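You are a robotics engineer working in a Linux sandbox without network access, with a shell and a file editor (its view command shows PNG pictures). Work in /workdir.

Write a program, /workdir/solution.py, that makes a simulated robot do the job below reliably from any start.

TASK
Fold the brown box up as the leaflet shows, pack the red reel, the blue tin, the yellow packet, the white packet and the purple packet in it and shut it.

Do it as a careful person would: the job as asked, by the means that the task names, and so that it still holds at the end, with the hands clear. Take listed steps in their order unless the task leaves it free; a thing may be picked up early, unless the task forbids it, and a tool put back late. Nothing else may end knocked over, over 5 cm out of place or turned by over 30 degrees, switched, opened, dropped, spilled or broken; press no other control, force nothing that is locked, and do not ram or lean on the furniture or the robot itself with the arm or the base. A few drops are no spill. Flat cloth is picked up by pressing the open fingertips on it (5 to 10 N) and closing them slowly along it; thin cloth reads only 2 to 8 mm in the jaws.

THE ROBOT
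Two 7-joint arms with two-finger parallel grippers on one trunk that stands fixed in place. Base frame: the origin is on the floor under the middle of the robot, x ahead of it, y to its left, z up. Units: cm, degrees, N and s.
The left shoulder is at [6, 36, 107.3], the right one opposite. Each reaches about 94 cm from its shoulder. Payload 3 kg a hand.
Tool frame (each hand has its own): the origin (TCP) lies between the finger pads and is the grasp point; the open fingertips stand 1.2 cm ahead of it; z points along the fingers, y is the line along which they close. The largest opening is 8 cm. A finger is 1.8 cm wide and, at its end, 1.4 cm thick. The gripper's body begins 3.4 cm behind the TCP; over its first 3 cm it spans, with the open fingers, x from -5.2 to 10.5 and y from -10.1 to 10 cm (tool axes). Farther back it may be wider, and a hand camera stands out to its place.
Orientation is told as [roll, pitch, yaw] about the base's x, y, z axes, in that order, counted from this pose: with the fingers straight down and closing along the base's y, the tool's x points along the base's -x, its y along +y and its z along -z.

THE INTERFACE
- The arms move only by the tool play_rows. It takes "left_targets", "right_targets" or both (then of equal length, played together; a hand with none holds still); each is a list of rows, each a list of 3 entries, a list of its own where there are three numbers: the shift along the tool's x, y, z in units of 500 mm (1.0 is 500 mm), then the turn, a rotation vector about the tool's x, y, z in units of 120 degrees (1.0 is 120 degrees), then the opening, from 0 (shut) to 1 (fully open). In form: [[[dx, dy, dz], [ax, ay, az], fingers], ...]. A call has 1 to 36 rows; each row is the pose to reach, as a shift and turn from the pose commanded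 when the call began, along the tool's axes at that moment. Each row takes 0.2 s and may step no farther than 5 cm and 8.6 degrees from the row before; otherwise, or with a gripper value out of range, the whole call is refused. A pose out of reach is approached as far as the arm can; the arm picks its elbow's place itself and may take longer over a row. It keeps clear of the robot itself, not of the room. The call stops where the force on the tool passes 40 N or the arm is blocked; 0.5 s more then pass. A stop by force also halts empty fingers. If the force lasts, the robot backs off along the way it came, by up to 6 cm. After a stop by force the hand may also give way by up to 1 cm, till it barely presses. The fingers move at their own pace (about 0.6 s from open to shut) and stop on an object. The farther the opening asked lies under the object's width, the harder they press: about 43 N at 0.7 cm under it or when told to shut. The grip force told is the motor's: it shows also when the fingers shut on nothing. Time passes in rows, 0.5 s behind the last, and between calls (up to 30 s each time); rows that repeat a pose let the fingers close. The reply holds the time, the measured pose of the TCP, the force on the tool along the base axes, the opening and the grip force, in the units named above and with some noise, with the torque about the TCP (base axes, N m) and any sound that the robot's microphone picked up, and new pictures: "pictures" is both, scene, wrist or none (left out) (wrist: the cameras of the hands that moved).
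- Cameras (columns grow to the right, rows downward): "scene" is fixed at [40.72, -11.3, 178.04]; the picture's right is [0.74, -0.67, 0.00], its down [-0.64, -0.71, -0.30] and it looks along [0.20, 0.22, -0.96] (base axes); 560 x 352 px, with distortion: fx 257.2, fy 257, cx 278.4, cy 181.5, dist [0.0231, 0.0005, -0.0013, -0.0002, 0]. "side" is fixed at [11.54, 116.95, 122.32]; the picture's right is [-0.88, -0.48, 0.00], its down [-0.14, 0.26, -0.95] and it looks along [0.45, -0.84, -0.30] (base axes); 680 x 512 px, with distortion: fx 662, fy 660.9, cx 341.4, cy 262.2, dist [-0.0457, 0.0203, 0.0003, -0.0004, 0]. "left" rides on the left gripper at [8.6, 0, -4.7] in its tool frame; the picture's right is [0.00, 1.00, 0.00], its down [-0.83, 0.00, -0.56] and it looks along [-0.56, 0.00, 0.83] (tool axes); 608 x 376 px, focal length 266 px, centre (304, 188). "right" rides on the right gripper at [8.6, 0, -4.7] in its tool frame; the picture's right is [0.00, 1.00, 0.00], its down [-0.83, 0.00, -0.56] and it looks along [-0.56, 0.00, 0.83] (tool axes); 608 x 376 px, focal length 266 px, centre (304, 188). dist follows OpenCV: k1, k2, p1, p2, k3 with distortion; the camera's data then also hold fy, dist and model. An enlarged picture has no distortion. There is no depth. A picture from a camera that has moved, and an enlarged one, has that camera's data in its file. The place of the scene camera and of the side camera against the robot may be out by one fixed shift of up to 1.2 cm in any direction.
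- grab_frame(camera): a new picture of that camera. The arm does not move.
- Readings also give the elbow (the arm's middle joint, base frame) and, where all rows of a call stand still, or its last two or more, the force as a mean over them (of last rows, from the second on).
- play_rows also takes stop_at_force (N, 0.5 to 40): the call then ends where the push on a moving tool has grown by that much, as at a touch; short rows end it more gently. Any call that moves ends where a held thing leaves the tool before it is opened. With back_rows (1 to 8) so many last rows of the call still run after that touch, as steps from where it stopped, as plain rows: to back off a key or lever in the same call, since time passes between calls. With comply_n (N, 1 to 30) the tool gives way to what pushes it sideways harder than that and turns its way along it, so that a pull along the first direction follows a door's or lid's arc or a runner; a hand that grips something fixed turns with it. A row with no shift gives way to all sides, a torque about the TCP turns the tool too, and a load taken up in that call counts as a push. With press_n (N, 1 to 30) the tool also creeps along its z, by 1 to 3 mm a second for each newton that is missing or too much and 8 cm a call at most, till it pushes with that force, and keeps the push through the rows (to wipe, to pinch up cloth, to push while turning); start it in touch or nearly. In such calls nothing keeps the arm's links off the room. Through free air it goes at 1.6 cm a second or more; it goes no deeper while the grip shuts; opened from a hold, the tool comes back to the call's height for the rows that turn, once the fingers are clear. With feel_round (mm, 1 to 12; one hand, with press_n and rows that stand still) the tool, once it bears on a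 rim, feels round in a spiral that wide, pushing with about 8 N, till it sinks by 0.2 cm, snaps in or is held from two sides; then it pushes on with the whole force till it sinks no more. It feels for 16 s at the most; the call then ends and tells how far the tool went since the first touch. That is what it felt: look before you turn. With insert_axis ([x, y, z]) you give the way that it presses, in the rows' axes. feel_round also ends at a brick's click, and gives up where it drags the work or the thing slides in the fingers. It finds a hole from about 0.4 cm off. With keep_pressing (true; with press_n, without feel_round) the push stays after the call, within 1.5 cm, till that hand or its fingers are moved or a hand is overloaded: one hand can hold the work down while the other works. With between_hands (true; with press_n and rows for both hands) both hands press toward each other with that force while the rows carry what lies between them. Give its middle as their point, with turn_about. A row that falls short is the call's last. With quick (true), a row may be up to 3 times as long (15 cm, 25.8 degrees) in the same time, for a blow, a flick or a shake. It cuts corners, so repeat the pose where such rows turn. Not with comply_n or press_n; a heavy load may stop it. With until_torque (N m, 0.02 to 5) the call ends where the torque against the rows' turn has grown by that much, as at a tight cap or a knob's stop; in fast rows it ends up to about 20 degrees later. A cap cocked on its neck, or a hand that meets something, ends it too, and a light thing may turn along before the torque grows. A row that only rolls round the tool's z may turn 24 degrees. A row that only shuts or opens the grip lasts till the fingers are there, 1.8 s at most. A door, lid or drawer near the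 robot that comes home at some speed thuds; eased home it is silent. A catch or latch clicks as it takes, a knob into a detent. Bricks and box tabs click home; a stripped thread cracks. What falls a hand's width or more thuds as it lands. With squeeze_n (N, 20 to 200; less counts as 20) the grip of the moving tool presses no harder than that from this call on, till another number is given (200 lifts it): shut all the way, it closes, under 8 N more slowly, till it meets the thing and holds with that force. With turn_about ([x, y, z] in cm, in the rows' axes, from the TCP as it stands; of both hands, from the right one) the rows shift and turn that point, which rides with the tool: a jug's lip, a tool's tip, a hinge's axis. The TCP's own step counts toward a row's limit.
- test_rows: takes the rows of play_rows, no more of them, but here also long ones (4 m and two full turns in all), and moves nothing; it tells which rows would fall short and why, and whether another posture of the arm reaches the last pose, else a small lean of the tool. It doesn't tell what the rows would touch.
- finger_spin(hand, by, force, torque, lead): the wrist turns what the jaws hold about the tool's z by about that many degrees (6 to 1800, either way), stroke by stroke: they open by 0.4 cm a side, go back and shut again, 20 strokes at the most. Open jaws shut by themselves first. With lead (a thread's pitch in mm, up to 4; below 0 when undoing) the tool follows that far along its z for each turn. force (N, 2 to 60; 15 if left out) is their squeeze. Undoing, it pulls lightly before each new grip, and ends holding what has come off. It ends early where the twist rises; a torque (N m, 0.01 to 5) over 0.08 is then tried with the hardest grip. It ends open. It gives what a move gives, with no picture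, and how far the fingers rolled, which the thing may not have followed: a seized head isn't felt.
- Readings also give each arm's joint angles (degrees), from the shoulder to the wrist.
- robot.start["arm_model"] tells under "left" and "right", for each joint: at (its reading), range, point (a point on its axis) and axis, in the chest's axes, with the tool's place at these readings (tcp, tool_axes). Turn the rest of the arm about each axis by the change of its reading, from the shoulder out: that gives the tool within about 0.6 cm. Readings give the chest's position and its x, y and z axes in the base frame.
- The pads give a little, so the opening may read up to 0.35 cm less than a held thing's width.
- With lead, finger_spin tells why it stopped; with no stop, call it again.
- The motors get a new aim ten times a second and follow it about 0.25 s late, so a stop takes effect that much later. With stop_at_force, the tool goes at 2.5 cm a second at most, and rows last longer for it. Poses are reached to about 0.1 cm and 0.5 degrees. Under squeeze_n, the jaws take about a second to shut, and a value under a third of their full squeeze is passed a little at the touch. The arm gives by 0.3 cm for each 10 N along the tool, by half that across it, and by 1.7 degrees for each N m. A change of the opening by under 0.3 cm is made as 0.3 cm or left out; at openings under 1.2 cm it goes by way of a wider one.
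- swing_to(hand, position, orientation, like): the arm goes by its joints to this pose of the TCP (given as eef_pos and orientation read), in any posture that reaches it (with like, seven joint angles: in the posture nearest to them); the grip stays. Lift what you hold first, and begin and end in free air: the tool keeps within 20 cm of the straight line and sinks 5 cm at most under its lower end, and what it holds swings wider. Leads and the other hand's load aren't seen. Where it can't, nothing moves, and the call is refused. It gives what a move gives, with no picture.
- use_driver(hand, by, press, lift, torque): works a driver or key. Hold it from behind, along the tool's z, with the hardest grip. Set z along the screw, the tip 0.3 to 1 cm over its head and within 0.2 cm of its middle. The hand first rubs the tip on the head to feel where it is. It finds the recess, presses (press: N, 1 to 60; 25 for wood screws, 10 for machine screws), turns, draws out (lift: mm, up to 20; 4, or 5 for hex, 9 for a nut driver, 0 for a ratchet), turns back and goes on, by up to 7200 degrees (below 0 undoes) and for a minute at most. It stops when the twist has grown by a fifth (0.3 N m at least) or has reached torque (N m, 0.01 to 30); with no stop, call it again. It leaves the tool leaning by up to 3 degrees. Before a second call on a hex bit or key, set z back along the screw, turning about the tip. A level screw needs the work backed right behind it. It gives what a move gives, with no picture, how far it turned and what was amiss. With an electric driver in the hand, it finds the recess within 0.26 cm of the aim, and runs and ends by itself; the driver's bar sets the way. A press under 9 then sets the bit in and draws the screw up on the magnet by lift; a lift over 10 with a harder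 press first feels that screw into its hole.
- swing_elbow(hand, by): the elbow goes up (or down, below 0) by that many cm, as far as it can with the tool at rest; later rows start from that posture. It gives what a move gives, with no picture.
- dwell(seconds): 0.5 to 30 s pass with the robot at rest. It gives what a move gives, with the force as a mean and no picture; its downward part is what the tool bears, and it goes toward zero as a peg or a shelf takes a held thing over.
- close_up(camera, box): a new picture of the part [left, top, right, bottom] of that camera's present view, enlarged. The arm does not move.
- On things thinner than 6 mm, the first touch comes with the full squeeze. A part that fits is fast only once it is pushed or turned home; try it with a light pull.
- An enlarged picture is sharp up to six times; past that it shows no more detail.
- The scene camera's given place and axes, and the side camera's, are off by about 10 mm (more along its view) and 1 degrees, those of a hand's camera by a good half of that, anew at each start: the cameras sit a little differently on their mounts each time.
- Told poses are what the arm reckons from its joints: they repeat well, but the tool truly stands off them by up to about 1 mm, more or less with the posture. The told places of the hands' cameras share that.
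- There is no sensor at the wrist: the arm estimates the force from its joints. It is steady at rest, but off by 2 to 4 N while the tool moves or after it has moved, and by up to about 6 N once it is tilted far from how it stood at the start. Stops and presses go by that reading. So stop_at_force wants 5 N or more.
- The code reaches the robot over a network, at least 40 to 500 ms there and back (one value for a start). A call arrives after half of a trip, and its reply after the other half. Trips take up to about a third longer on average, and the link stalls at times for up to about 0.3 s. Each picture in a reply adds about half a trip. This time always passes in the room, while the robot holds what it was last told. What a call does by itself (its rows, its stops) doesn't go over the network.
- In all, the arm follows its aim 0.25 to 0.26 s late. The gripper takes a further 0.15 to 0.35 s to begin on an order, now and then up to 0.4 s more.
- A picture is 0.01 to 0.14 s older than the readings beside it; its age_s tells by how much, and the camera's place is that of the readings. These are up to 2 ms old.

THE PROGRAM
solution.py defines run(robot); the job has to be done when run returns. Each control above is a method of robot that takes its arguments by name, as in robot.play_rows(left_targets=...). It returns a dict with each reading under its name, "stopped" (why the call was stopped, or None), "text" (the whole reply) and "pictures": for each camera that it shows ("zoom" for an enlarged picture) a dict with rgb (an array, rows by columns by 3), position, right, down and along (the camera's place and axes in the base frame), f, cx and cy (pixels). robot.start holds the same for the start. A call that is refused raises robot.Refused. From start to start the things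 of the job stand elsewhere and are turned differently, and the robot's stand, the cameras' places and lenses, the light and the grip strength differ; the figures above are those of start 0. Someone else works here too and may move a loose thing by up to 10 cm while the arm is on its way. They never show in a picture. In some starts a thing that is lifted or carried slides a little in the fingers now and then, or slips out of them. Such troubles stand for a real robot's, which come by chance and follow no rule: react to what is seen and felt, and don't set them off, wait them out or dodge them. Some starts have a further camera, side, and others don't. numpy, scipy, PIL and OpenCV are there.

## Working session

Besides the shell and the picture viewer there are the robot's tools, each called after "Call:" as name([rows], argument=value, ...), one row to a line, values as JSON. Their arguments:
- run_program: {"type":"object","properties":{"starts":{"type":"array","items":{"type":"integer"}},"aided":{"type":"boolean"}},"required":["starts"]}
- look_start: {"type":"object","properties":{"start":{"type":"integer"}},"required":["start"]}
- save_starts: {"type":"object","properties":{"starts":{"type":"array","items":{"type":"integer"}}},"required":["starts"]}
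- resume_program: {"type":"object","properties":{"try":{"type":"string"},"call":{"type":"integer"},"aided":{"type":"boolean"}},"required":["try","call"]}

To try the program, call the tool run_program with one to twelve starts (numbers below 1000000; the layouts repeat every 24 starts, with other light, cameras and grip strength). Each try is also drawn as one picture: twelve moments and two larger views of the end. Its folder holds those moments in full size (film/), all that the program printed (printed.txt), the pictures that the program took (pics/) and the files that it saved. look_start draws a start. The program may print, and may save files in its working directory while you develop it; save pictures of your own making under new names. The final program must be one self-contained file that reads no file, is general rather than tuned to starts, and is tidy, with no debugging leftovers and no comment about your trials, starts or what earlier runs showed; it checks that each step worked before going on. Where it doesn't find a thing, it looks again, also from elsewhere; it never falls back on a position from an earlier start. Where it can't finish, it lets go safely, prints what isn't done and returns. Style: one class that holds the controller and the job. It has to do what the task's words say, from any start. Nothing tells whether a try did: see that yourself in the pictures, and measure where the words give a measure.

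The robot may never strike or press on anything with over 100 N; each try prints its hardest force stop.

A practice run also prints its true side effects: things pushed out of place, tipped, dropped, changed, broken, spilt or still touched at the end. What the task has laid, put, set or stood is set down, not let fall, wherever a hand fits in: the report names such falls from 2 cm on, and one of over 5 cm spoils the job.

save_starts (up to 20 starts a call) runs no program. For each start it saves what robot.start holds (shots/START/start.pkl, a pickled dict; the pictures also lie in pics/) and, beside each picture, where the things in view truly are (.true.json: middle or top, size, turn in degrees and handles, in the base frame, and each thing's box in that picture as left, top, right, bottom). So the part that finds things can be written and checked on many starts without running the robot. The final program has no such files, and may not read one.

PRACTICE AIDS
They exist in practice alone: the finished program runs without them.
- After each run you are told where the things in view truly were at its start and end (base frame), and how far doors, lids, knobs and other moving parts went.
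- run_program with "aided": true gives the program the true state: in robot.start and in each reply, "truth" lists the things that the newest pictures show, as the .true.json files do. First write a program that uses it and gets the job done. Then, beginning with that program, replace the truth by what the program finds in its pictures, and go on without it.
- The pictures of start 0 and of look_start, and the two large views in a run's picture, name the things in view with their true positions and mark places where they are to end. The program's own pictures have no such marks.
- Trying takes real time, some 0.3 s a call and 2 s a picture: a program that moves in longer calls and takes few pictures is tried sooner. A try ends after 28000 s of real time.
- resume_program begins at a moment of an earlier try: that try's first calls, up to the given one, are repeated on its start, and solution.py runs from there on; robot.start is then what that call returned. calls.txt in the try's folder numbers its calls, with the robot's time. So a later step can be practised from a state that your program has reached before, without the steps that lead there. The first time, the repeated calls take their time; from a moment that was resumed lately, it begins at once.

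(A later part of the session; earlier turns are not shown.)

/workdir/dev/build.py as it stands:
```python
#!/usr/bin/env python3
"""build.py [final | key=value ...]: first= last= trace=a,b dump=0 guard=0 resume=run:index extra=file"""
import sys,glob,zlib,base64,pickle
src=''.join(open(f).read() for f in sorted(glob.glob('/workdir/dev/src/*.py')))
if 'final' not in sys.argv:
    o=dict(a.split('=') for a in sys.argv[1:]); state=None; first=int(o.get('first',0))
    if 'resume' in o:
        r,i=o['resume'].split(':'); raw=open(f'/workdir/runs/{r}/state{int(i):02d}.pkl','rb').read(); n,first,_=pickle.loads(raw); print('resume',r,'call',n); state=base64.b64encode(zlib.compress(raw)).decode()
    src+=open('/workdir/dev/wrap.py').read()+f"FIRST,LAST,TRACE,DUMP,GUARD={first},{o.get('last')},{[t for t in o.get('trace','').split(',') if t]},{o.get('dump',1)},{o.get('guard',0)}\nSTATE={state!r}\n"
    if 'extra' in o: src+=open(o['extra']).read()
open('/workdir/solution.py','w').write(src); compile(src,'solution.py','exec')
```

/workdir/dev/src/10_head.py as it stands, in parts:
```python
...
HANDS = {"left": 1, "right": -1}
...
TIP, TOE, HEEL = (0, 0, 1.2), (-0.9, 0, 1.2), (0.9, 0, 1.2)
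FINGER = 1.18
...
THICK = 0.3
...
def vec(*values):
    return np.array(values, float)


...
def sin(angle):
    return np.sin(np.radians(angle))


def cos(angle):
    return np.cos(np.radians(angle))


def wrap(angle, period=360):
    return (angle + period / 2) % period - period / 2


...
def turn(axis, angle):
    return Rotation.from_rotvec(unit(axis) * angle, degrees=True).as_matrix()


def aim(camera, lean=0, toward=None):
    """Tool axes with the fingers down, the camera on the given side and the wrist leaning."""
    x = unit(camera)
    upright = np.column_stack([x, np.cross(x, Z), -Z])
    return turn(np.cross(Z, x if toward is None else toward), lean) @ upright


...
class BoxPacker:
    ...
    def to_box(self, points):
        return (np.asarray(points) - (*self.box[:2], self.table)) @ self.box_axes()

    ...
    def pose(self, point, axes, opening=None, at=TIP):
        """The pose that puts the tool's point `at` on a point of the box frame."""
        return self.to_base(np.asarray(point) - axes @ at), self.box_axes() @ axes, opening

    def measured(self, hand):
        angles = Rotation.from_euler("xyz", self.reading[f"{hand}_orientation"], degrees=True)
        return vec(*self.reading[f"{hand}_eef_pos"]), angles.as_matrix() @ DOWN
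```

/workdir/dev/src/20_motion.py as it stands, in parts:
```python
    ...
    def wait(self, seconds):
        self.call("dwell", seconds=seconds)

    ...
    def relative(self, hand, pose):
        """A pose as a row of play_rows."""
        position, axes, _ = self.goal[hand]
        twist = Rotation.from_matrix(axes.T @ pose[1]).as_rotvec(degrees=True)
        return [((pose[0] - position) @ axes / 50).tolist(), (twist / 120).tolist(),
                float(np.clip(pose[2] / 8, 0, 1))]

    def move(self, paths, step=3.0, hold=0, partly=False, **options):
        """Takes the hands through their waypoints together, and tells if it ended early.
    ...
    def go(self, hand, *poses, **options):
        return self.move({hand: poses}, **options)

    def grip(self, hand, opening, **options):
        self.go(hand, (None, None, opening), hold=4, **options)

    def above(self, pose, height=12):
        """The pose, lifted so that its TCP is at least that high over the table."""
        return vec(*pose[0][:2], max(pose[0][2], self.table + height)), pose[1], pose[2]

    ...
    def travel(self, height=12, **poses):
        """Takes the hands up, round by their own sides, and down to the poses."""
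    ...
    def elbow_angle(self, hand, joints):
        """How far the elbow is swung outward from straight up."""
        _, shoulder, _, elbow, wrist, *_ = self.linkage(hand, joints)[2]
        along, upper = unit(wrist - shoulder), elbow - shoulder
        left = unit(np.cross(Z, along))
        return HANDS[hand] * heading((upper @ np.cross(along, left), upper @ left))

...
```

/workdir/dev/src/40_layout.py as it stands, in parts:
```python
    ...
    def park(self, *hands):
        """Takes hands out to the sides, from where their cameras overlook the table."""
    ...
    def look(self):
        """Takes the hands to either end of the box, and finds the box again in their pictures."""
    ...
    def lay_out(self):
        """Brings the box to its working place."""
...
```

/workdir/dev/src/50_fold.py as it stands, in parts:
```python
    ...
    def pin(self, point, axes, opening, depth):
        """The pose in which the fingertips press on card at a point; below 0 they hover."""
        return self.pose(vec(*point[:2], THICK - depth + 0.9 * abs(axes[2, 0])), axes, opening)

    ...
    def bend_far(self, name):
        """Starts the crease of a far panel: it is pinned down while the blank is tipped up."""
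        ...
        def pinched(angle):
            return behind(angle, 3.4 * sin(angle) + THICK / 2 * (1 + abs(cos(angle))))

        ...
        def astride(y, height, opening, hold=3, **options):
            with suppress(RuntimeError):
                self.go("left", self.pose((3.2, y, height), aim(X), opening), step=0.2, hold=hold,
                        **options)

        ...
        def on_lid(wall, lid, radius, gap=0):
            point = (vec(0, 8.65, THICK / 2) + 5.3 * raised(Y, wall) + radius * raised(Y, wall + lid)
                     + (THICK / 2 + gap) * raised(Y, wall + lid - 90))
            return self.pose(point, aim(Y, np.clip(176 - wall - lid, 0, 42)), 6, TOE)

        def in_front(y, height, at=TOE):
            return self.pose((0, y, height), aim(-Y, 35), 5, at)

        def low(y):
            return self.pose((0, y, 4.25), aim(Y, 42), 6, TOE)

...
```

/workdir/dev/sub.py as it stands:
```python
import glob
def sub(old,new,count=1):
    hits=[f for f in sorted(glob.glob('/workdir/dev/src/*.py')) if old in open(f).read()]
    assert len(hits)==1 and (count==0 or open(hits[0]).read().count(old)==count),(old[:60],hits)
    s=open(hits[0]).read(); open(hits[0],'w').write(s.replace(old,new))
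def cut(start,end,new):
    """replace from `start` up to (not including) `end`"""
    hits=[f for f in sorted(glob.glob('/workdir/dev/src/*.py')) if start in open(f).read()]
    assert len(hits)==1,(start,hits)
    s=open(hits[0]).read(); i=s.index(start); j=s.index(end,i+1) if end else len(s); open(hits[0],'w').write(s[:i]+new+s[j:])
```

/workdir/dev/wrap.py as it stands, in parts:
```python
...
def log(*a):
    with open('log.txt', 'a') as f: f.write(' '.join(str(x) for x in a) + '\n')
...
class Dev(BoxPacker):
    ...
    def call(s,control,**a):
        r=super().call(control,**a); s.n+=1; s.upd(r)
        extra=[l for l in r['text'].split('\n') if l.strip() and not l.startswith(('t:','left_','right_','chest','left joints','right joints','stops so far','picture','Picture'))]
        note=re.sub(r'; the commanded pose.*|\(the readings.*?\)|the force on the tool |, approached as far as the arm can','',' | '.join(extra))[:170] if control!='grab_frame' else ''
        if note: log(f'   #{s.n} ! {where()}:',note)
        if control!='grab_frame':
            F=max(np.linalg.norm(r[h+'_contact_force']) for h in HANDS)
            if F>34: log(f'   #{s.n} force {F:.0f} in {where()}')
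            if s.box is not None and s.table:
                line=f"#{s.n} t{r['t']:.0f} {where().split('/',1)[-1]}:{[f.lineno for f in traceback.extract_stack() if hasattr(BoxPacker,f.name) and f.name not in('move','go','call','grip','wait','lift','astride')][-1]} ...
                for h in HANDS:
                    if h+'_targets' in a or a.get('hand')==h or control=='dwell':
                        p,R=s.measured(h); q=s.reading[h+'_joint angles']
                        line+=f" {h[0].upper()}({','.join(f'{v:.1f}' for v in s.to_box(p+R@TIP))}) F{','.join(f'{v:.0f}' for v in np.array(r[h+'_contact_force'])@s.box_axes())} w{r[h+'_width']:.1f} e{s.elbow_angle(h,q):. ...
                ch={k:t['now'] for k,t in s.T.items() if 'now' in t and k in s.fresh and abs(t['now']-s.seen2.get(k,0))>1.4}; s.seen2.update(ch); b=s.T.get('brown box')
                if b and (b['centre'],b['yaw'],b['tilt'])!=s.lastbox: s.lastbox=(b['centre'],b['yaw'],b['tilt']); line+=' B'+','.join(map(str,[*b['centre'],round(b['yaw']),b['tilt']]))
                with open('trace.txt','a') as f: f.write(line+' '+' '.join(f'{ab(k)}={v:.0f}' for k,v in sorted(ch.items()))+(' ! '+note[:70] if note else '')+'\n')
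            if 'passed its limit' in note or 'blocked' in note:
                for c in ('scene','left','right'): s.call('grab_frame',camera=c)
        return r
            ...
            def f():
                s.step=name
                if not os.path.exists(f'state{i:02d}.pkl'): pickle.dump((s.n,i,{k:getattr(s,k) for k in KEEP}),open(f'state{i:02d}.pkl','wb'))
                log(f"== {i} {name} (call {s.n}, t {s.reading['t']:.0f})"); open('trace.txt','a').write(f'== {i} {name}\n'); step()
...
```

```bash
cd /workdir && cat > /tmp/ed.py <<'EOF'
import sys; sys.path.insert(0,'/workdir/dev')
from sub import sub,cut
sub("5.3, 141, 3,","5.3, 156, 3,")
sub('{name: 80}) for name in ("far side", "near side")','{name: 88}) for name in ("far side", "near side")')
# ears: start upright and narrow
cut("        axes = turn(np.cross(Z, out), 90 - wall) @ aim(along, 25)","        def pinched(angle):",'''        hinge = 10.15 * out + 8.31 * along + THICK / 2 * Z
        side = np.sign(aim(along)[:, 1] @ inward)

        def behind(angle, opening=None, height=3.5, gap=0):
            axes = turn(np.cross(Z, out), 90 - wall) @ aim(along, np.interp(angle, (0, 75), (8, 25)))
            point = (hinge + height * up + 3.4 * (cos(angle) * along + sin(angle) * inward)
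                     + (THICK / 2 + gap) * (sin(angle) * along - cos(angle) * inward))
            opening = opening or np.interp(angle, (0, 60), (1.5, 4.5))
            face = opening / 2 + FINGER * np.clip((100 - angle) / 20, 0, 1)
            return self.pose(point, axes, opening, (-0.9, side * face, 1.2))

''')
cut("        def astride(y, height, opening, hold=3, **options):","    def raise_back",'''        def astride(y, height, opening, hold=3, **options):
            with suppress(RuntimeError):
                self.go("left", self.pose((3.2, y, height), aim(X), opening), step=0.2, hold=hold,
                        **options)

        self.heard = ""
        astride(-7.8, 1.5, 2.1)
        astride(-7.7, 0.2, 2.8)
        astride(-7.5, -0.1, 2.8)
        self.wait(3)
        astride(-7.5, 1.6, 2.8)
        for _ in range(4):
            astride(-8.33, 1.4, 0, 8, squeeze_n=20)
            astride(-8.33, 0.3, 0)
            self.grip("left", 3)
            astride(-8.3, 1.6, 3)
            astride(-8.25, -0.1, 3)
            astride(-8.3, 1.6, 3)
            if "click" in self.heard:
                return
        raise RuntimeError("the tabs don't click into their slots")

''')
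cut("        ready = behind(0, 24.3, 35, 1.6)","        self.go(\"right\", behind(64, 13)",'''        ready = behind(0, 24.3, 35, 1.5)
        self.travel(left=self.pose((0, -8.32, 7), aim(X), 3), right=self.above(ready, 4))
        self.go("left", self.pose((0, -8.32, 1.6), aim(X)), step=0.8)
        self.go("left", self.pose((0, -8.3, 0.3), aim(X)), step=0.2, hold=1)
        self.grip("left", 0)
        self.go("right", ready, behind(0, 22, 35, 1.5), behind(2, 21.5, 37, 1.15),
                behind(5, 21.5, 47, 1.2), behind(8, 21.5, 57, 1.3), behind(12, 21.5, 62, 1.5),
                step=0.8, hold=1)
        self.go("right", *(behind(a, 20) for a in range(20, 65, 11)), step=1.3)
''')
sub('{"back": 48, "lid": 13}','{"back": 42, "lid": 3}')
sub('''        self.travel(left=in_front(-10.5, 4.8), right=on_lid(15, 0, 17))
        self.go("left", in_front(-8.8, 4.8), step=0.4)
        self.go("right", on_lid(30, 5, 7), step=2)
        self.go("right", *(on_lid(wall, 25, 3) for wall in range(40, 91, 10)), step=1.2, hold=1)
''','''        def low(y):
            return self.pose((0, y, 4.25), aim(Y, 42), 6, TOE)

        self.travel(left=in_front(-10.5, 4.8), right=low(31))
        self.go("left", in_front(-8.8, 4.8), step=0.4)
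        self.go("right", low(15), step=2)
        self.go("right", low(8.7), on_lid(90, 25, 3), step=0.8, hold=1)
''')
sub('''        spots += [(x, -8.3, 5.6) if self.angles.get("front") else (x, -17, THICK) for x in (-4, 0, 4)]
''','''        front = {0: (-17, THICK), 90: (-8.3, 5.6)}.get(self.angles.get("front", 0), (0, THICK))
        spots += [(x, *front) for x in (-4, 0, 4)]
''')
EOF
python3 /tmp/ed.py && Q=1 IK=1 GEO=1 EDGE=46.0 python3 dev/dry.py 0 13 | grep -v "! " | grep -v "slide\|drag\|measure" | head -60
```

```text
LAYOUT 13 46.0
   #57 hands 0.5 apart, row 39/40 in fold_side/crease
   #59 hands 0.5 apart, row 0/1 in fold_side/crease
   #131 hands 0.3 apart, row 2/4 in roll_front
   #132 hands 0.7 apart, row 0/2 in roll_front
   #133 hands 0.8 apart, row 0/8 in roll_front/latch_front
   #134 hands 0.8 apart, row 6/7 in roll_front/latch_front
   #135 hands 0.6 apart, row 1/2 in roll_front/latch_front
   #137 hands 0.6 apart, row 0/9 in roll_front/latch_front
   #138 hands 0.8 apart, row 0/5 in roll_front/latch_front
The box is folded, packed and shut.
  near fold the far side bend_far left finger near side 0.1
  near fold the far front ear fold_ear right camera far side 0.3
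  near fold the far front ear fold_ear left finger far side -0.0
  near fold the near front ear fold_ear right camera far side 0.3
  near fold the near front ear fold_ear left finger near side -0.0
  near fold the far back ear fold_ear left camera near side 0.3
  near fold the far back ear fold_ear right finger far side -0.0
  near fold the near back ear fold_ear left camera near side 0.3
  near fold the near back ear fold_ear right finger near side -0.0
  near fold the front roll_front right finger far back ear 0.2
  near fold the front roll_front right palm far side -0.4
  near fold the front roll_front right finger far side -0.3
  near fold the front roll_front right palm far back ear -0.3
  near fold the front latch_front left finger near front ear -0.1
  near fold the front latch_front left palm near front ear -0.4
  near fold the front grip left palm near front ear -0.2
  near fold the front grip right palm far side -0.4
  near fold the front grip right palm far back ear -0.3
  near fold the front grip right finger far back ear 0.2
  near fold the front lift right finger far back ear 0.2
  near fold the far wing bend_far left finger near wing -0.1
  near fold the flap crease left palm far wing 0.1
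  near fold the flap crease right finger TABLE 0.4
  near fold the back raise_back left palm front -0.7
  near fold the back raise_back left palm rim -0.7
  near fold the back raise_back left palm inner -0.7
  near fold the back grip left palm front -0.7
  near fold the back grip left finger front -0.5
  near fold the back grip left palm rim -0.7
  near fold the back grip left palm inner -0.7
  near fold the back grip left finger inner -0.5
  near pack the yellow packet put left palm near side 0.1
  near pack the yellow packet grip left palm near side 0.1
  near pack the yellow packet grip left finger near side 0.1
  near pack the yellow packet lift left finger near side 0.1
  near pack the purple packet put right palm far side 0.1
  near pack the purple packet grip right palm far side 0.1
  near pack the purple packet grip right finger far side 0.1
  near pack the purple packet lift right finger far side 0.1
  near pack the white packet put right palm front 0.1
  near pack the white packet put right palm rim 0.1
  near pack the white packet put right palm inner 0.1
  near pack the white packet grip right palm front 0.1
  near pack the white packet grip right palm rim 0.1
  near pack the white packet grip right finger rim -0.0
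  near pack the white packet grip right palm inner 0.1
  near pack the white packet grip right finger inner -0.0
  near pack the white packet lift right finger rim -0.0
  near pack the white packet lift right finger inner -0.0
```

```bash
cd /workdir && cat > /tmp/ed.py <<'EOF'
import sys; sys.path.insert(0,'/workdir/dev')
from sub import sub,cut
sub("(-0.5 - 3 * out[0], 1)","(-1 - 3.5 * out[0], 1)")
sub('''        self.move({"left": [ready, self.above(ready)], "right": [self.above(pin(0))]})
''','''        self.move({"left": [ready, self.above(ready)], "right": [self.above(pin(0))]})
        self.angles[name] = 25
        self.look()
        self.lay_out()
''')
sub('''        push, hold = ("left", "right") if out[0] > 0 else ("right", "left")
        ramp, radius''','''        push, hold = ("left", "right") if out[0] > 0 else ("right", "left")
        if out[0] < 0 and self.angles.get(name, 0) < 30:
            self.bend_far(name)
        ramp, radius''')
sub('''        folds = [("far side", self.bend_far, {"far side": 26})]
        folds += [(name, self.fold_side''','''        folds = [(name, self.fold_side''')
sub('''[("front", self.roll_front, tray), ("far wing", self.bend_far, {"far wing": 25})]''','''[("front", self.roll_front, tray)]''')
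EOF
python3 /tmp/ed.py && Q=1 IK=1 GEO=1 EDGE=46.0 python3 dev/dry.py 0 13 | grep -v "! " | grep "limit\|shut\|reach\|apart.*side\|ear.*apart\|apart.*ear" | head -40; python3 dev/build.py dump=1
```

```text
The box is folded, packed and shut.
  limit fold the near front ear left 14 fold_ear/travel J4 [-70.  30.  88. 160. -60.  26. -17.]
  limit fold the front left 12 roll_front/travel J4 [ -87.   30.   87.  162.   16.   17. -106.]
  limit fold the back right 14 raise_back/travel J4 [ -98.   30.   86.  160.   11.   25. -111.]
```

```bash
cd /workdir && cat > dev/x_margin.py <<'EOF'

def MAIN(d):
    d.step=''; d.table=74.; d.edge=46.; d.box=vec(50,2,180); d.park(*HANDS)
    T=[('front ear 8','left',(13.4,-12,12),aim(-Y,8)),('front ear 25','left',(13.4,-12,12),aim(-Y,25)),('front ear 8 low','left',(13.4,-12,5),aim(-Y,8)),
       ('front ear 8 in','left',(13.4,-12,12),turn(Y,-10)@aim(-Y,8)),
       ('front ramp','left',(7.5,-22.4,11),aim(-Y,35)),('near side','left',(18,0,11),aim(-X,35,X)),('push on','left',(13,0,11),aim(X)),
       ('back ear 8','right',(13.4,12,12),aim(Y,8)),('back ear 25','right',(13.4,12,12),aim(Y,25)),('back ready','right',(7.3,32.6,11),aim(Y,35)),('flap','right',(7,37,11),aim(Y,35))]
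    for name,h,p,R in T:
        try:
            if h=='right' and d.goal['left'][0][1]<50: d.park('left')
            pose=d.pose(vec(*p)-6*X,R,2); d.travel(**{h:pose})
            rows=[d.relative(h,(d.goal[h][0]-k*.5*X,d.goal[h][1],2)) for k in range(1,31)]
            r=d.robot.test_rows(**{h+'_targets':rows}); q=d.reading[h+'_joint angles']
            log(name,'elbow',round(d.elbow_angle(h,q)),np.round(q),r['text'][:260].replace('\n',' | '))
        except Exception as e: log(name,'EXC',e)
EOF
python3 dev/build.py dump=0 extra=dev/x_margin.py
```

```text
(no output)
```

Call:
run_program(starts=[29], aided=true)

```text
start 29: the program ran to its end; ended at 70 s after 31 calls; force stops 0; side effects: none; picture: runs/068_start29/film.png
truly, at the start (base frame, cm): brown box middle [62.3, -7.5, 74.1], turned -164.0 degrees; red reel middle [76.2, 18.7, 74.9], turned -156.0 degrees; brown box inside top [62.4, -7.7, 74.3], turned -164.0 degrees; blue tin middle [85.2, 23.4, 74.9], turned -127.0 degrees; yellow packet middle [54.5, 33.5, 74.9], turned 17.0 degrees; white packet middle [73.6, -56.6, 74.8], turned -136.0 degrees; purple packet middle [61.3, -57.2, 74.9], turned -104.0 degrees; brown box right lid wing middle [57.1, -32.3, 74.1], turned to 0.0 degrees (shut 90.0, open 0.0); brown box lid middle [68.3, -28.8, 74.1], turned to 0.0 degrees (shut 90.0, open 0.0); brown box lid flap middle [71.1, -38.7, 74.1], turned to 0.0 degrees (shut 90.0, open 0.0); brown box right back ear middle [53.1, -21.8, 74.1], turned to 0.0 degrees (shut 90.0, open 0.0); brown box back wall middle [65.4, -18.4, 74.1], turned to -0.0 degrees (shut 90.0, open 0.0); brown box inner wall middle [57.6, 9.1, 74.1], turned to -0.0 degrees (shut 90.0, open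 0.0); brown box left lid wing middle [79.7, -25.9, 74.1], turned to 0.0 degrees (shut 90.0, open 0.0); brown box wall top middle [58.4, 6.3, 74.1], turned to -0.0 degrees (shut 90.0, open 0.0); brown box left front ear middle [71.6, 6.8, 74.1], turned to -0.0 degrees (shut 90.0, open 0.0)
truly, at the end (base frame, cm): brown box middle [62.3, -7.5, 74.1], turned -164.0 degrees; red reel middle [76.2, 18.7, 74.9], turned -156.0 degrees; brown box inside top [62.4, -7.7, 74.3], turned -164.0 degrees; blue tin middle [85.2, 23.4, 74.9], turned -127.0 degrees; yellow packet middle [54.5, 33.5, 74.9], turned 17.0 degrees; white packet middle [73.6, -56.6, 74.8], turned -136.0 degrees; purple packet middle [61.3, -57.2, 74.9], turned -104.0 degrees; brown box right lid wing middle [57.1, -32.3, 74.1], turned to 0.0 degrees (shut 90.0, open 0.0); brown box right back ear middle [53.1, -21.8, 74.1], turned to 0.0 degrees (shut 90.0, open 0.0); brown box lid middle [68.3, -28.8, 74.1], turned to 0.0 degrees (shut 90.0, open 0.0); brown box lid flap middle [71.1, -38.7, 74.1], turned to 0.0 degrees (shut 90.0, open 0.0); brown box back wall middle [65.4, -18.4, 74.1], turned to -0.0 degrees (shut 90.0, open 0.0); brown box right side middle [50.0, -11.0, 74.1], turned to 0.0 degrees (shut 90.0, open 0.0); brown box left lid wing middle [79.7, -25.9, 74.1], turned to 0.0 degrees (shut 90.0, open 0.0); brown box left back ear middle [77.7, -14.8, 74.1], turned to 0.0 degrees (shut 90.0, open 0.0); brown box right front ear middle [46.9, -0.1, 74.1], turned to -0.0 degrees (shut 90.0, open 0.0)
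truly, parts that move: brown box right lid wing turns from 90 (shut) to 0 (open) degrees: 0 at the start, 0 to 0 on the way, 0 at the end; brown box lid turns from 90 (shut) to 0 (open) degrees: 0 at the start, 0 to 0 on the way, 0 at the end; brown box lid flap turns from 90 (shut) to 0 (open) degrees: 0 at the start, 0 to 0 on the way, 0 at the end; brown box right back ear turns from 90 (shut) to 0 (open) degrees: 0 at the start, 0 to 0 on the way, 0 at the end; brown box back wall turns from 90 (shut) to 0 (open) degrees: -0 at the start, -0 to -0 on the way, -0 at the end; brown box inner wall turns from 90 (shut) to 0 (open) degrees: -0 at the start, -0 to -0 on the way, -0 at the end; brown box left lid wing turns from 90 (shut) to 0 (open) degrees: 0 at the start, 0 to 0 on the way, 0 at the end; brown box wall top turns from 90 (shut) to 0 (open) degrees: -0 at the start, -0 to -0 on the way, -0 at the end
```

```bash
cd /workdir && cut -c1-330 runs/068_start29/log.txt
```

```text
front ear 8 elbow 29 [-61.  29.  81. 151. -47.  30. -30.] every row is in reach
front ear 25 elbow 40 [-68.  40.  77. 154. -50.  19. -38.] every row is in reach
front ear 8 low elbow 27 [-40.  33.  56. 147. -60.  22. -21.] every row is in reach
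front ear 8 in elbow 35 [-59.  36.  80. 146. -38.  41. -37.] every row is in reach
front ramp elbow 55 [-83.  57.  74. 148. -44.  29. -63.] every row is in reach
near side elbow 19 [-19.  21.  68. 147. -96.  43. -50.] every row is in reach
push on elbow 23 [-19.  27.  59. 134. -40.  38.  70.] every row is in reach
back ear 8 elbow 29 [-51.  30.  77. 147. -47.  30. -25.] every row is in reach
back ear 25 elbow 38 [-58.  39.  74. 152. -51.  16. -32.] every row is in reach
back ready elbow 31 [ -82.   32.   74.  150.    8.   28. -107.] every row is in reach
flap elbow 31 [ -87.   32.   73.  148.    6.   32. -110.] every row is in reach
END call 20 t 70
```

```bash
cd /workdir && grep -h -B1 -A1 "robot's body\|out of reach\|blocked" runs/067_start{26,27,29,30,32,34,35}/trace.txt runs/066*/trace.txt 2>/dev/null | grep -v "^--" | cut -c1-260 | head -40; grep -h "body" runs/06[67]*/log.txt | cut -c1-200 | sort | uniq -c | sort -rn | head -20
```

```text
== 6 fold the near front ear
#122 t279 travel:316 L(13.3,-12.8,12.0) F-0,0,1 w4.8 e43 q[-77, 43, 81, 161, -84, 20, -12] R(-0.1,8.6,11.4) F1,2,-1 w8.0 e41 q[-34, 44, 68, 125, -56, 52, -103]  ! left hand out of reach: row 13 (row 13: the arm would meet the robot's
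#123 t280 travel/swing:362 L(15.4,-12.5,10.9) F-1,1,2 w4.8 e29 
== 6 fold the near front ear
#134 t295 look/travel:316 L(6.9,-14.1,15.7) F-0,1,-0 w7.8 e2 q[12, 15, 7, 124, -164, -33, 94] R(-1.4,20.4,16.4) F2,-1,1 w8.0 e12 q[-47, 13, 67, 138, -19, 39, -93]  ! left hand out of reach: row 8 (row 8: joint 5, 6 at its end (1 is at t
#135 t299 look/travel/swing:362 L(-1.7,-15.6,20.8) F-2,-0,-0 w7.8 e29 
== 6 fold the near front ear
#122 t313 travel:316 L(13.2,-12.9,12.1) F-1,-1,0 w4.7 e45 q[-78, 45, 81, 161, -84, 22, -15] R(-0.3,8.6,11.5) F-1,0,1 w8.0 e41 q[-34, 44, 68, 126, -57, 51, -102]  ! left hand out of reach: row 13 (row 13: the arm would meet the robot's
#123 t315 travel/swing:362 L(15.4,-12.5,10.9) F-1,-1,1 w4.7 e31 
== 6 fold the near front ear
#123 t286 travel:316 L(11.9,-13.2,12.9) F1,0,1 w4.9 e41 q[-78, 41, 85, 161, -78, 22, -15] R(-0.3,10.1,12.1) F-2,2,-0 w7.8 e37 q[-37, 40, 69, 129, -53, 49, -100]  ! left hand out of reach: row 12 (row 12: the arm would meet the robot's
#124 t288 travel/swing:362 L(15.4,-12.5,10.9) F0,-0,0 w4.9 e30 
== 8 fold the near back ear
#159 t362 travel:316 L(-0.3,-10.0,12.2) F-0,0,-0 w7.9 e22 R(12.9,15.0,12.3) F-1,0,-1 w4.7 e18  ! stopped in row 16 (right hand): the arm was blocked (arm near the robo
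#163 t365 withdraw/grip:1265 L(-0.3,-9.9,12.3) F-0,0,-1 w7.9 e22 
#167 t372 look/travel:316 L(-2.0,-15.5,20.8) F-1,-0,-1 w7.9 e36 R(-2.0,30.5,20.8) F-1,1,-2 w7.7 e32 
#171 t377 travel:316 L(-0.4,-10.5,12.6) F0,0,-0 w7.9 e22 R(12.3,15.7,12.6) F0,1,-2 w4.7 e20  ! stopped in row 15 (right hand): the arm was blocked (arm near the robo
#175 t380 withdraw/grip:1265 L(-0.4,-10.5,12.6) F-1,1,-0 w7.9 e22 
== 6 fold the near front ear
#122 t337 travel:316 L(13.4,-12.9,12.0) F-2,1,-1 w4.8 e43 q[-77, 43, 81, 161, -85, 20, -12] R(-0.1,8.6,11.4) F0,1,0 w7.9 e32 q[-29, 36, 62, 127, -48, 45, -107]  ! left hand out of reach: row 13 (row 13: the arm would meet the robot's
#123 t338 travel/swing:362 L(15.4,-12.5,11.0) F-2,-0,-1 w4.8 e29 
== 6 fold the near front ear
#126 t312 travel:316 L(13.1,-12.9,12.2) F-0,-1,-1 w5.0 e19 R(-0.2,10.0,12.1) F1,-0,1 w7.8 e39  ! stopped in row 14 (left hand): the arm was blocked (arm near the robot
#130 t315 withdraw/grip:1265 L(13.1,-12.9,12.2) F-0,-1,-1 w8.0 e19 
#134 t323 look/travel:316 L(-1.7,-15.7,20.8) F1,0,0 w8.0 e21 R(-2.2,30.4,20.8) F-0,0,0 w7.8 e26 
#138 t328 travel:316 L(12.9,-13.0,12.4) F1,-1,-2 w5.0 e20 R(-0.4,10.3,12.2) F0,-1,1 w7.8 e38  ! stopped in row 14 (left hand): the arm was blocked (arm near the robot
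#142 t331 withdraw/grip:1265 L(12.9,-13.0,12.4) F1,-1,-2 w8.0 e20 
#146 t338 look/travel:316 L(-1.8,-15.6,20.9) F-0,-2,1 w8.0 e22 R(-2.1,30.4,20.8) F0,-2,2 w7.8 e25 
#150 t344 travel:316 L(13.8,-12.8,11.8) F-1,-1,1 w4.6 e18 R(-0.2,9.1,11.7) F0,1,0 w7.8 e38  ! stopped in row 15 (left hand): the arm was blocked (arm near the robot
#154 t347 withdraw/grip:1265 L(13.8,-12.8,11.8) F-1,-2,1 w7.6 e18 
#158 t354 look/travel:316 L(-1.8,-15.6,20.8) F1,-1,1 w7.9 e20 R(-2.1,30.4,20.8) F0,-1,0 w7.8 e24 
#162 t359 travel:316 L(13.6,-12.9,12.0) F1,-1,-2 w4.6 e18 R(-0.2,9.5,11.8) F1,-0,0 w7.8 e37  ! stopped in row 14 (left hand): the arm was blocked (arm near the robot
#166 t362 withdraw/grip:1265 L(13.6,-12.8,12.0) F-0,-1,-1 w7.6 e18 
      1    #180 ! fold_ear/travel: left hand out of reach, approached as far as the arm can: row 13 (row 13: the arm would meet the robot's body; short by 1.1 cm and 1.0 degrees)
      1    #171 ! fold_ear/travel: stopped in row 15 (right hand): the arm was blocked (arm near the robot's body)
      1    #165 ! fold_ear/travel: left hand out of reach, approached as far as the arm can: row 13 (row 13: the arm would meet the robot's body; short by 0.9 cm and 1.0 degrees)
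      1    #164 ! fold_ear/travel: left hand out of reach, approached as far as the arm can: row 13 (row 13: the arm would meet the robot's body; short by 1.0 cm and 1.0 degrees)
      1    #162 ! fold_ear/travel: stopped in row 14 (left hand): the arm was blocked (arm near the robot's body)
      1    #159 ! fold_ear/travel: stopped in row 16 (right hand): the arm was blocked (arm near the robot's body)
      1    #150 ! fold_ear/travel: stopped in row 15 (left hand): the arm was blocked (arm near the robot's body)
      1    #149 ! fold_ear/travel: left hand out of reach, approached as far as the arm can: row 13 (row 13: the arm would meet the robot's body; short by 1.0 cm and 1.0 degrees)
      1    #144 ! fold_ear/travel: left hand out of reach, approached as far as the arm can: row 14 (row 14: the arm would meet the robot's body; short by 0.6 cm and 1.0 degrees)
      1    #138 ! fold_ear/travel: stopped in row 14 (left hand): the arm was blocked (arm near the robot's body)
      1    #134 ! fold_ear/travel: left hand out of reach, approached as far as the arm can: row 13 (row 13: the arm would meet the robot's body; short by 1.0 cm and 1.0 degrees)
      1    #126 ! fold_ear/travel: stopped in row 14 (left hand): the arm was blocked (arm near the robot's body)
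      1    #123 ! fold_ear/travel: left hand out of reach: row 12 (row 12: the arm would meet the robot's body; short by 1.4 cm and 2.0 degrees)
      1    #122 ! fold_ear/travel: left hand out of reach: row 13 (row 13: the arm would meet the robot's body; short by 1.1 cm and 1.0 degrees)
      1    #122 ! fold_ear/travel: left hand out of reach: row 13 (row 13: the arm would meet the robot's body; short by 1.0 cm and 1.0 degrees)
      1    #122 ! fold_ear/travel: left hand out of reach: row 13 (row 13: the arm would meet the robot's body; short by 0.9 cm and 1.0 degrees)
```

```bash
cd /workdir && cat > dev/x_margin.py <<'EOF'

def MAIN(d):
    d.step=''; d.table=74.; d.edge=46.; d.box=vec(50,2,180); d.park(*HANDS)
    T=[('old front ear','left',(15.4,-12.5,11),turn(Y,10)@aim(-Y,25)),('front ear 8','left',(13.4,-12,11),aim(-Y,8)),('front ear 25','left',(13.4,-12,11),aim(-Y,25)),
       ('front ramp','left',(7.5,-22.4,11),aim(-Y,35)),('near side','left',(18,0,11),aim(-X,35,X)),('push on','left',(13,0,11),aim(X)),
       ('back ear 8','right',(13.4,12,11),aim(Y,8)),('back ready','right',(7.3,32.6,11),aim(Y,35)),('flap','right',(7,37,11),aim(Y,35))]
    for name,h,p,R in T:
        try:
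            if h=='right' and d.goal['left'][0][1]<50: d.park('left')
            pose=d.pose(vec(*p)-7*X,R,2); d.travel(**{h:pose})
            try: d.go(h,d.pose(vec(*p)+7*X,R,2),step=3); out='ok'
            except RuntimeError as e: out=str(e)
            q=d.reading[h+'_joint angles']; P,S=d.measured(h)
            log('RES',name,out,'margin %.1f'%(d.to_box(P+S@TIP)[0]-p[0]),'elbow',round(d.elbow_angle(h,q)),np.round(q))
            d.go(h,pose,step=3)
        except Exception as e: log('RES',name,'EXC',e)
EOF
python3 dev/build.py dump=0 extra=dev/x_margin.py
```

```text
(no output)
```

Call:
run_program(starts=[29])

```text
start 29: the program ran to its end; ended at 107 s after 32 calls; force stops 0; side effects: none; picture: runs/069_start29/film.png
truly, at the start (base frame, cm): brown box middle [62.3, -7.5, 74.1], turned -164.0 degrees; red reel middle [76.2, 18.7, 74.9], turned -156.0 degrees; brown box inside top [62.4, -7.7, 74.3], turned -164.0 degrees; blue tin middle [85.2, 23.4, 74.9], turned -127.0 degrees; yellow packet middle [54.5, 33.5, 74.9], turned 17.0 degrees; white packet middle [73.6, -56.6, 74.8], turned -136.0 degrees; purple packet middle [61.3, -57.2, 74.9], turned -104.0 degrees; brown box right lid wing middle [57.1, -32.3, 74.1], turned to 0.0 degrees (shut 90.0, open 0.0); brown box lid middle [68.3, -28.8, 74.1], turned to 0.0 degrees (shut 90.0, open 0.0); brown box lid flap middle [71.1, -38.7, 74.1], turned to 0.0 degrees (shut 90.0, open 0.0); brown box right back ear middle [53.1, -21.8, 74.1], turned to 0.0 degrees (shut 90.0, open 0.0); brown box back wall middle [65.4, -18.4, 74.1], turned to -0.0 degrees (shut 90.0, open 0.0); brown box inner wall middle [57.6, 9.1, 74.1], turned to -0.0 degrees (shut 90.0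, open 0.0); brown box left lid wing middle [79.7, -25.9, 74.1], turned to 0.0 degrees (shut 90.0, open 0.0); brown box wall top middle [58.4, 6.3, 74.1], turned to -0.0 degrees (shut 90.0, open 0.0); brown box left front ear middle [71.6, 6.8, 74.1], turned to -0.0 degrees (shut 90.0, open 0.0)
truly, at the end (base frame, cm): brown box middle [62.3, -7.5, 74.1], turned -164.0 degrees; red reel middle [76.2, 18.7, 74.9], turned -156.0 degrees; brown box inside top [62.4, -7.7, 74.3], turned -164.0 degrees; blue tin middle [85.2, 23.4, 74.9], turned -127.0 degrees; yellow packet middle [54.5, 33.5, 74.9], turned 17.0 degrees; white packet middle [73.6, -56.6, 74.8], turned -136.0 degrees; purple packet middle [61.3, -57.2, 74.9], turned -104.0 degrees; brown box right back ear middle [53.1, -21.8, 74.1], turned to 0.0 degrees (shut 90.0, open 0.0); brown box right lid wing middle [57.1, -32.3, 74.1], turned to 0.0 degrees (shut 90.0, open 0.0); brown box right side middle [50.0, -11.0, 74.1], turned to 0.0 degrees (shut 90.0, open 0.0); brown box lid middle [68.3, -28.8, 74.1], turned to 0.0 degrees (shut 90.0, open 0.0); brown box back wall middle [65.4, -18.4, 74.1], turned to -0.0 degrees (shut 90.0, open 0.0); brown box right front ear middle [46.9, -0.1, 74.1], turned to -0.0 degrees (shut 90.0, open 0.0); brown box lid flap middle [71.1, -38.7, 74.1], turned to 0.0 degrees (shut 90.0, open 0.0)
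truly, parts that move: brown box right lid wing turns from 90 (shut) to 0 (open) degrees: 0 at the start, 0 to 0 on the way, 0 at the end; brown box lid turns from 90 (shut) to 0 (open) degrees: 0 at the start, 0 to 0 on the way, 0 at the end; brown box lid flap turns from 90 (shut) to 0 (open) degrees: 0 at the start, 0 to 0 on the way, 0 at the end; brown box right back ear turns from 90 (shut) to 0 (open) degrees: 0 at the start, 0 to 0 on the way, 0 at the end; brown box back wall turns from 90 (shut) to 0 (open) degrees: -0 at the start, -0 to -0 on the way, -0 at the end; brown box inner wall turns from 90 (shut) to 0 (open) degrees: -0 at the start, -0 to -0 on the way, -0 at the end; brown box left lid wing turns from 90 (shut) to 0 (open) degrees: 0 at the start, 0 to 0 on the way, 0 at the end; brown box wall top turns from 90 (shut) to 0 (open) degrees: -0 at the start, -0 to -0 on the way, -0 at the end
```

```bash
cd /workdir && cut -c1-230 runs/069_start29/log.txt
```

```text
   #6 ! : left hand out of reach: row 6 (row 6: the arm would meet the robot's body; short by 1.0 cm and 0.0 degrees)
RES old front ear EXC list index out of range
RES front ear 8 EXC list index out of range
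RES front ear 25 EXC list index out of range
RES front ramp EXC list index out of range
RES near side EXC list index out of range
RES push on EXC list index out of range
   #25 ! park: left hand out of reach: row 14 (row 14: joint 2, 4 at its end (1 is at the shoulder); short by 2.5 cm and 1.0 degrees)
RES back ear 8 EXC a pose is out of reach
RES back ready EXC list index out of range
   #32 ! : right hand out of reach: row 2 (row 2: joint 1, 4 at its end (1 is at the shoulder); short by 1.6 cm and 0.0 degrees)
RES flap EXC list index out of range
END call 32 t 107
```

```bash
cd /workdir && python3 - <<'EOF'
s=open('dev/wrap.py').read()
s=s.replace("{[f.lineno for f in traceback.extract_stack() if hasattr(BoxPacker,f.name) and f.name not in('move','go','call','grip','wait','lift','astride')][-1]}","{([0]+[f.lineno for f in traceback.extract_stack() if hasattr(BoxPacker,f.name) and f.name not in('move','go','call','grip','wait','lift','astride')])[-1]}")
open('dev/wrap.py','w').write(s)
EOF
python3 dev/build.py dump=0 extra=dev/x_margin.py
```

```text
(no output)
```

Call:
run_program(starts=[29], aided=true)

```text
start 29: the program ran to its end; ended at 112 s after 36 calls; force stops 0; side effects: none; picture: runs/070_start29/film.png
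truly, at the start (base frame, cm): brown box middle [62.3, -7.5, 74.1], turned -164.0 degrees; red reel middle [76.2, 18.7, 74.9], turned -156.0 degrees; brown box inside top [62.4, -7.7, 74.3], turned -164.0 degrees; blue tin middle [85.2, 23.4, 74.9], turned -127.0 degrees; yellow packet middle [54.5, 33.5, 74.9], turned 17.0 degrees; white packet middle [73.6, -56.6, 74.8], turned -136.0 degrees; purple packet middle [61.3, -57.2, 74.9], turned -104.0 degrees; brown box right lid wing middle [57.1, -32.3, 74.1], turned to 0.0 degrees (shut 90.0, open 0.0); brown box lid middle [68.3, -28.8, 74.1], turned to 0.0 degrees (shut 90.0, open 0.0); brown box lid flap middle [71.1, -38.7, 74.1], turned to 0.0 degrees (shut 90.0, open 0.0); brown box right back ear middle [53.1, -21.8, 74.1], turned to 0.0 degrees (shut 90.0, open 0.0); brown box back wall middle [65.4, -18.4, 74.1], turned to -0.0 degrees (shut 90.0, open 0.0); brown box inner wall middle [57.6, 9.1, 74.1], turned to -0.0 degrees (shut 90.0, open 0.0); brown box left lid wing middle [79.7, -25.9, 74.1], turned to 0.0 degrees (shut 90.0, open 0.0); brown box wall top middle [58.4, 6.3, 74.1], turned to -0.0 degrees (shut 90.0, open 0.0); brown box left front ear middle [71.6, 6.8, 74.1], turned to -0.0 degrees (shut 90.0, open 0.0)
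truly, at the end (base frame, cm): brown box middle [62.3, -7.5, 74.1], turned -164.0 degrees; red reel middle [76.2, 18.7, 74.9], turned -156.0 degrees; brown box inside top [62.4, -7.7, 74.3], turned -164.0 degrees; blue tin middle [85.2, 23.4, 74.9], turned -127.0 degrees; yellow packet middle [54.5, 33.5, 74.9], turned 17.0 degrees; white packet middle [73.6, -56.6, 74.8], turned -136.0 degrees; purple packet middle [61.3, -57.2, 74.9], turned -104.0 degrees; brown box right lid wing middle [57.1, -32.3, 74.1], turned to 0.0 degrees (shut 90.0, open 0.0); brown box right back ear middle [53.1, -21.8, 74.1], turned to 0.0 degrees (shut 90.0, open 0.0); brown box lid middle [68.3, -28.8, 74.1], turned to 0.0 degrees (shut 90.0, open 0.0); brown box lid flap middle [71.1, -38.7, 74.1], turned to 0.0 degrees (shut 90.0, open 0.0); brown box back wall middle [65.4, -18.4, 74.1], turned to -0.0 degrees (shut 90.0, open 0.0); brown box right side middle [50.0, -11.0, 74.1], turned to 0.0 degrees (shut 90.0, open 0.0); brown box left lid wing middle [79.7, -25.9, 74.1], turned to 0.0 degrees (shut 90.0, open 0.0); brown box left back ear middle [77.7, -14.8, 74.1], turned to 0.0 degrees (shut 90.0, open 0.0); brown box right front ear middle [46.9, -0.1, 74.1], turned to -0.0 degrees (shut 90.0, open 0.0)
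truly, parts that move: brown box right lid wing turns from 90 (shut) to 0 (open) degrees: 0 at the start, 0 to 0 on the way, 0 at the end; brown box lid turns from 90 (shut) to 0 (open) degrees: 0 at the start, 0 to 0 on the way, 0 at the end; brown box lid flap turns from 90 (shut) to 0 (open) degrees: 0 at the start, 0 to 0 on the way, 0 at the end; brown box right back ear turns from 90 (shut) to 0 (open) degrees: 0 at the start, 0 to 0 on the way, 0 at the end; brown box back wall turns from 90 (shut) to 0 (open) degrees: -0 at the start, -0 to -0 on the way, -0 at the end; brown box inner wall turns from 90 (shut) to 0 (open) degrees: -0 at the start, -0 to -0 on the way, -0 at the end; brown box left lid wing turns from 90 (shut) to 0 (open) degrees: 0 at the start, 0 to 0 on the way, 0 at the end; brown box wall top turns from 90 (shut) to 0 (open) degrees: -0 at the start, -0 to -0 on the way, -0 at the end
```

```bash
cd /workdir && cut -c1-200 runs/070_start29/log.txt
```

```text
   #6 ! : left hand out of reach: row 6 (row 6: the arm would meet the robot's body; short by 1.0 cm and 0.0 degrees)
RES old front ear a pose is out of reach margin 5.2 elbow 28 [ -72.   28.   80.  165. -122.    4.   34.]
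RES front ear 8 ok margin 6.9 elbow -19 [-11. -21.  66. 168.  62.  27. -94.]
RES front ear 25 ok margin 7.0 elbow 18 [ -80.   21.  122.  174.   57.    1. -106.]
RES front ramp ok margin 7.0 elbow -22 [ -55.  -23.   69.  167.   84.   56. -148.]
RES near side ok margin 7.0 elbow 18 [-23.  18.  90. 157. -88.  50. -38.]
RES push on ok margin 7.0 elbow 24 [-32.  24.  80. 150. -46.  34.  88.]
RES back ear 8 ok margin 7.0 elbow 23 [-67.  23.  98. 165. -50.  21. -12.]
RES back ready ok margin 7.0 elbow 32 [-118.   32.  100.  172.    6.   23. -110.]
RES flap ok margin 6.9 elbow 30 [-125.   30.   99.  170.    4.   30. -115.]
END call 36 t 112
```

```bash
cd /workdir && python3 - <<'EOF'
import sys; sys.path.insert(0,'/workdir/dev')
from sub import sub,cut
sub('''short = "out of reach" in reply["text"]''','''short = "out of reach" in reply["text"] or "robot's body" in reply["text"]''')
EOF
python3 dev/build.py dump=1
```

```text
(no output)
```

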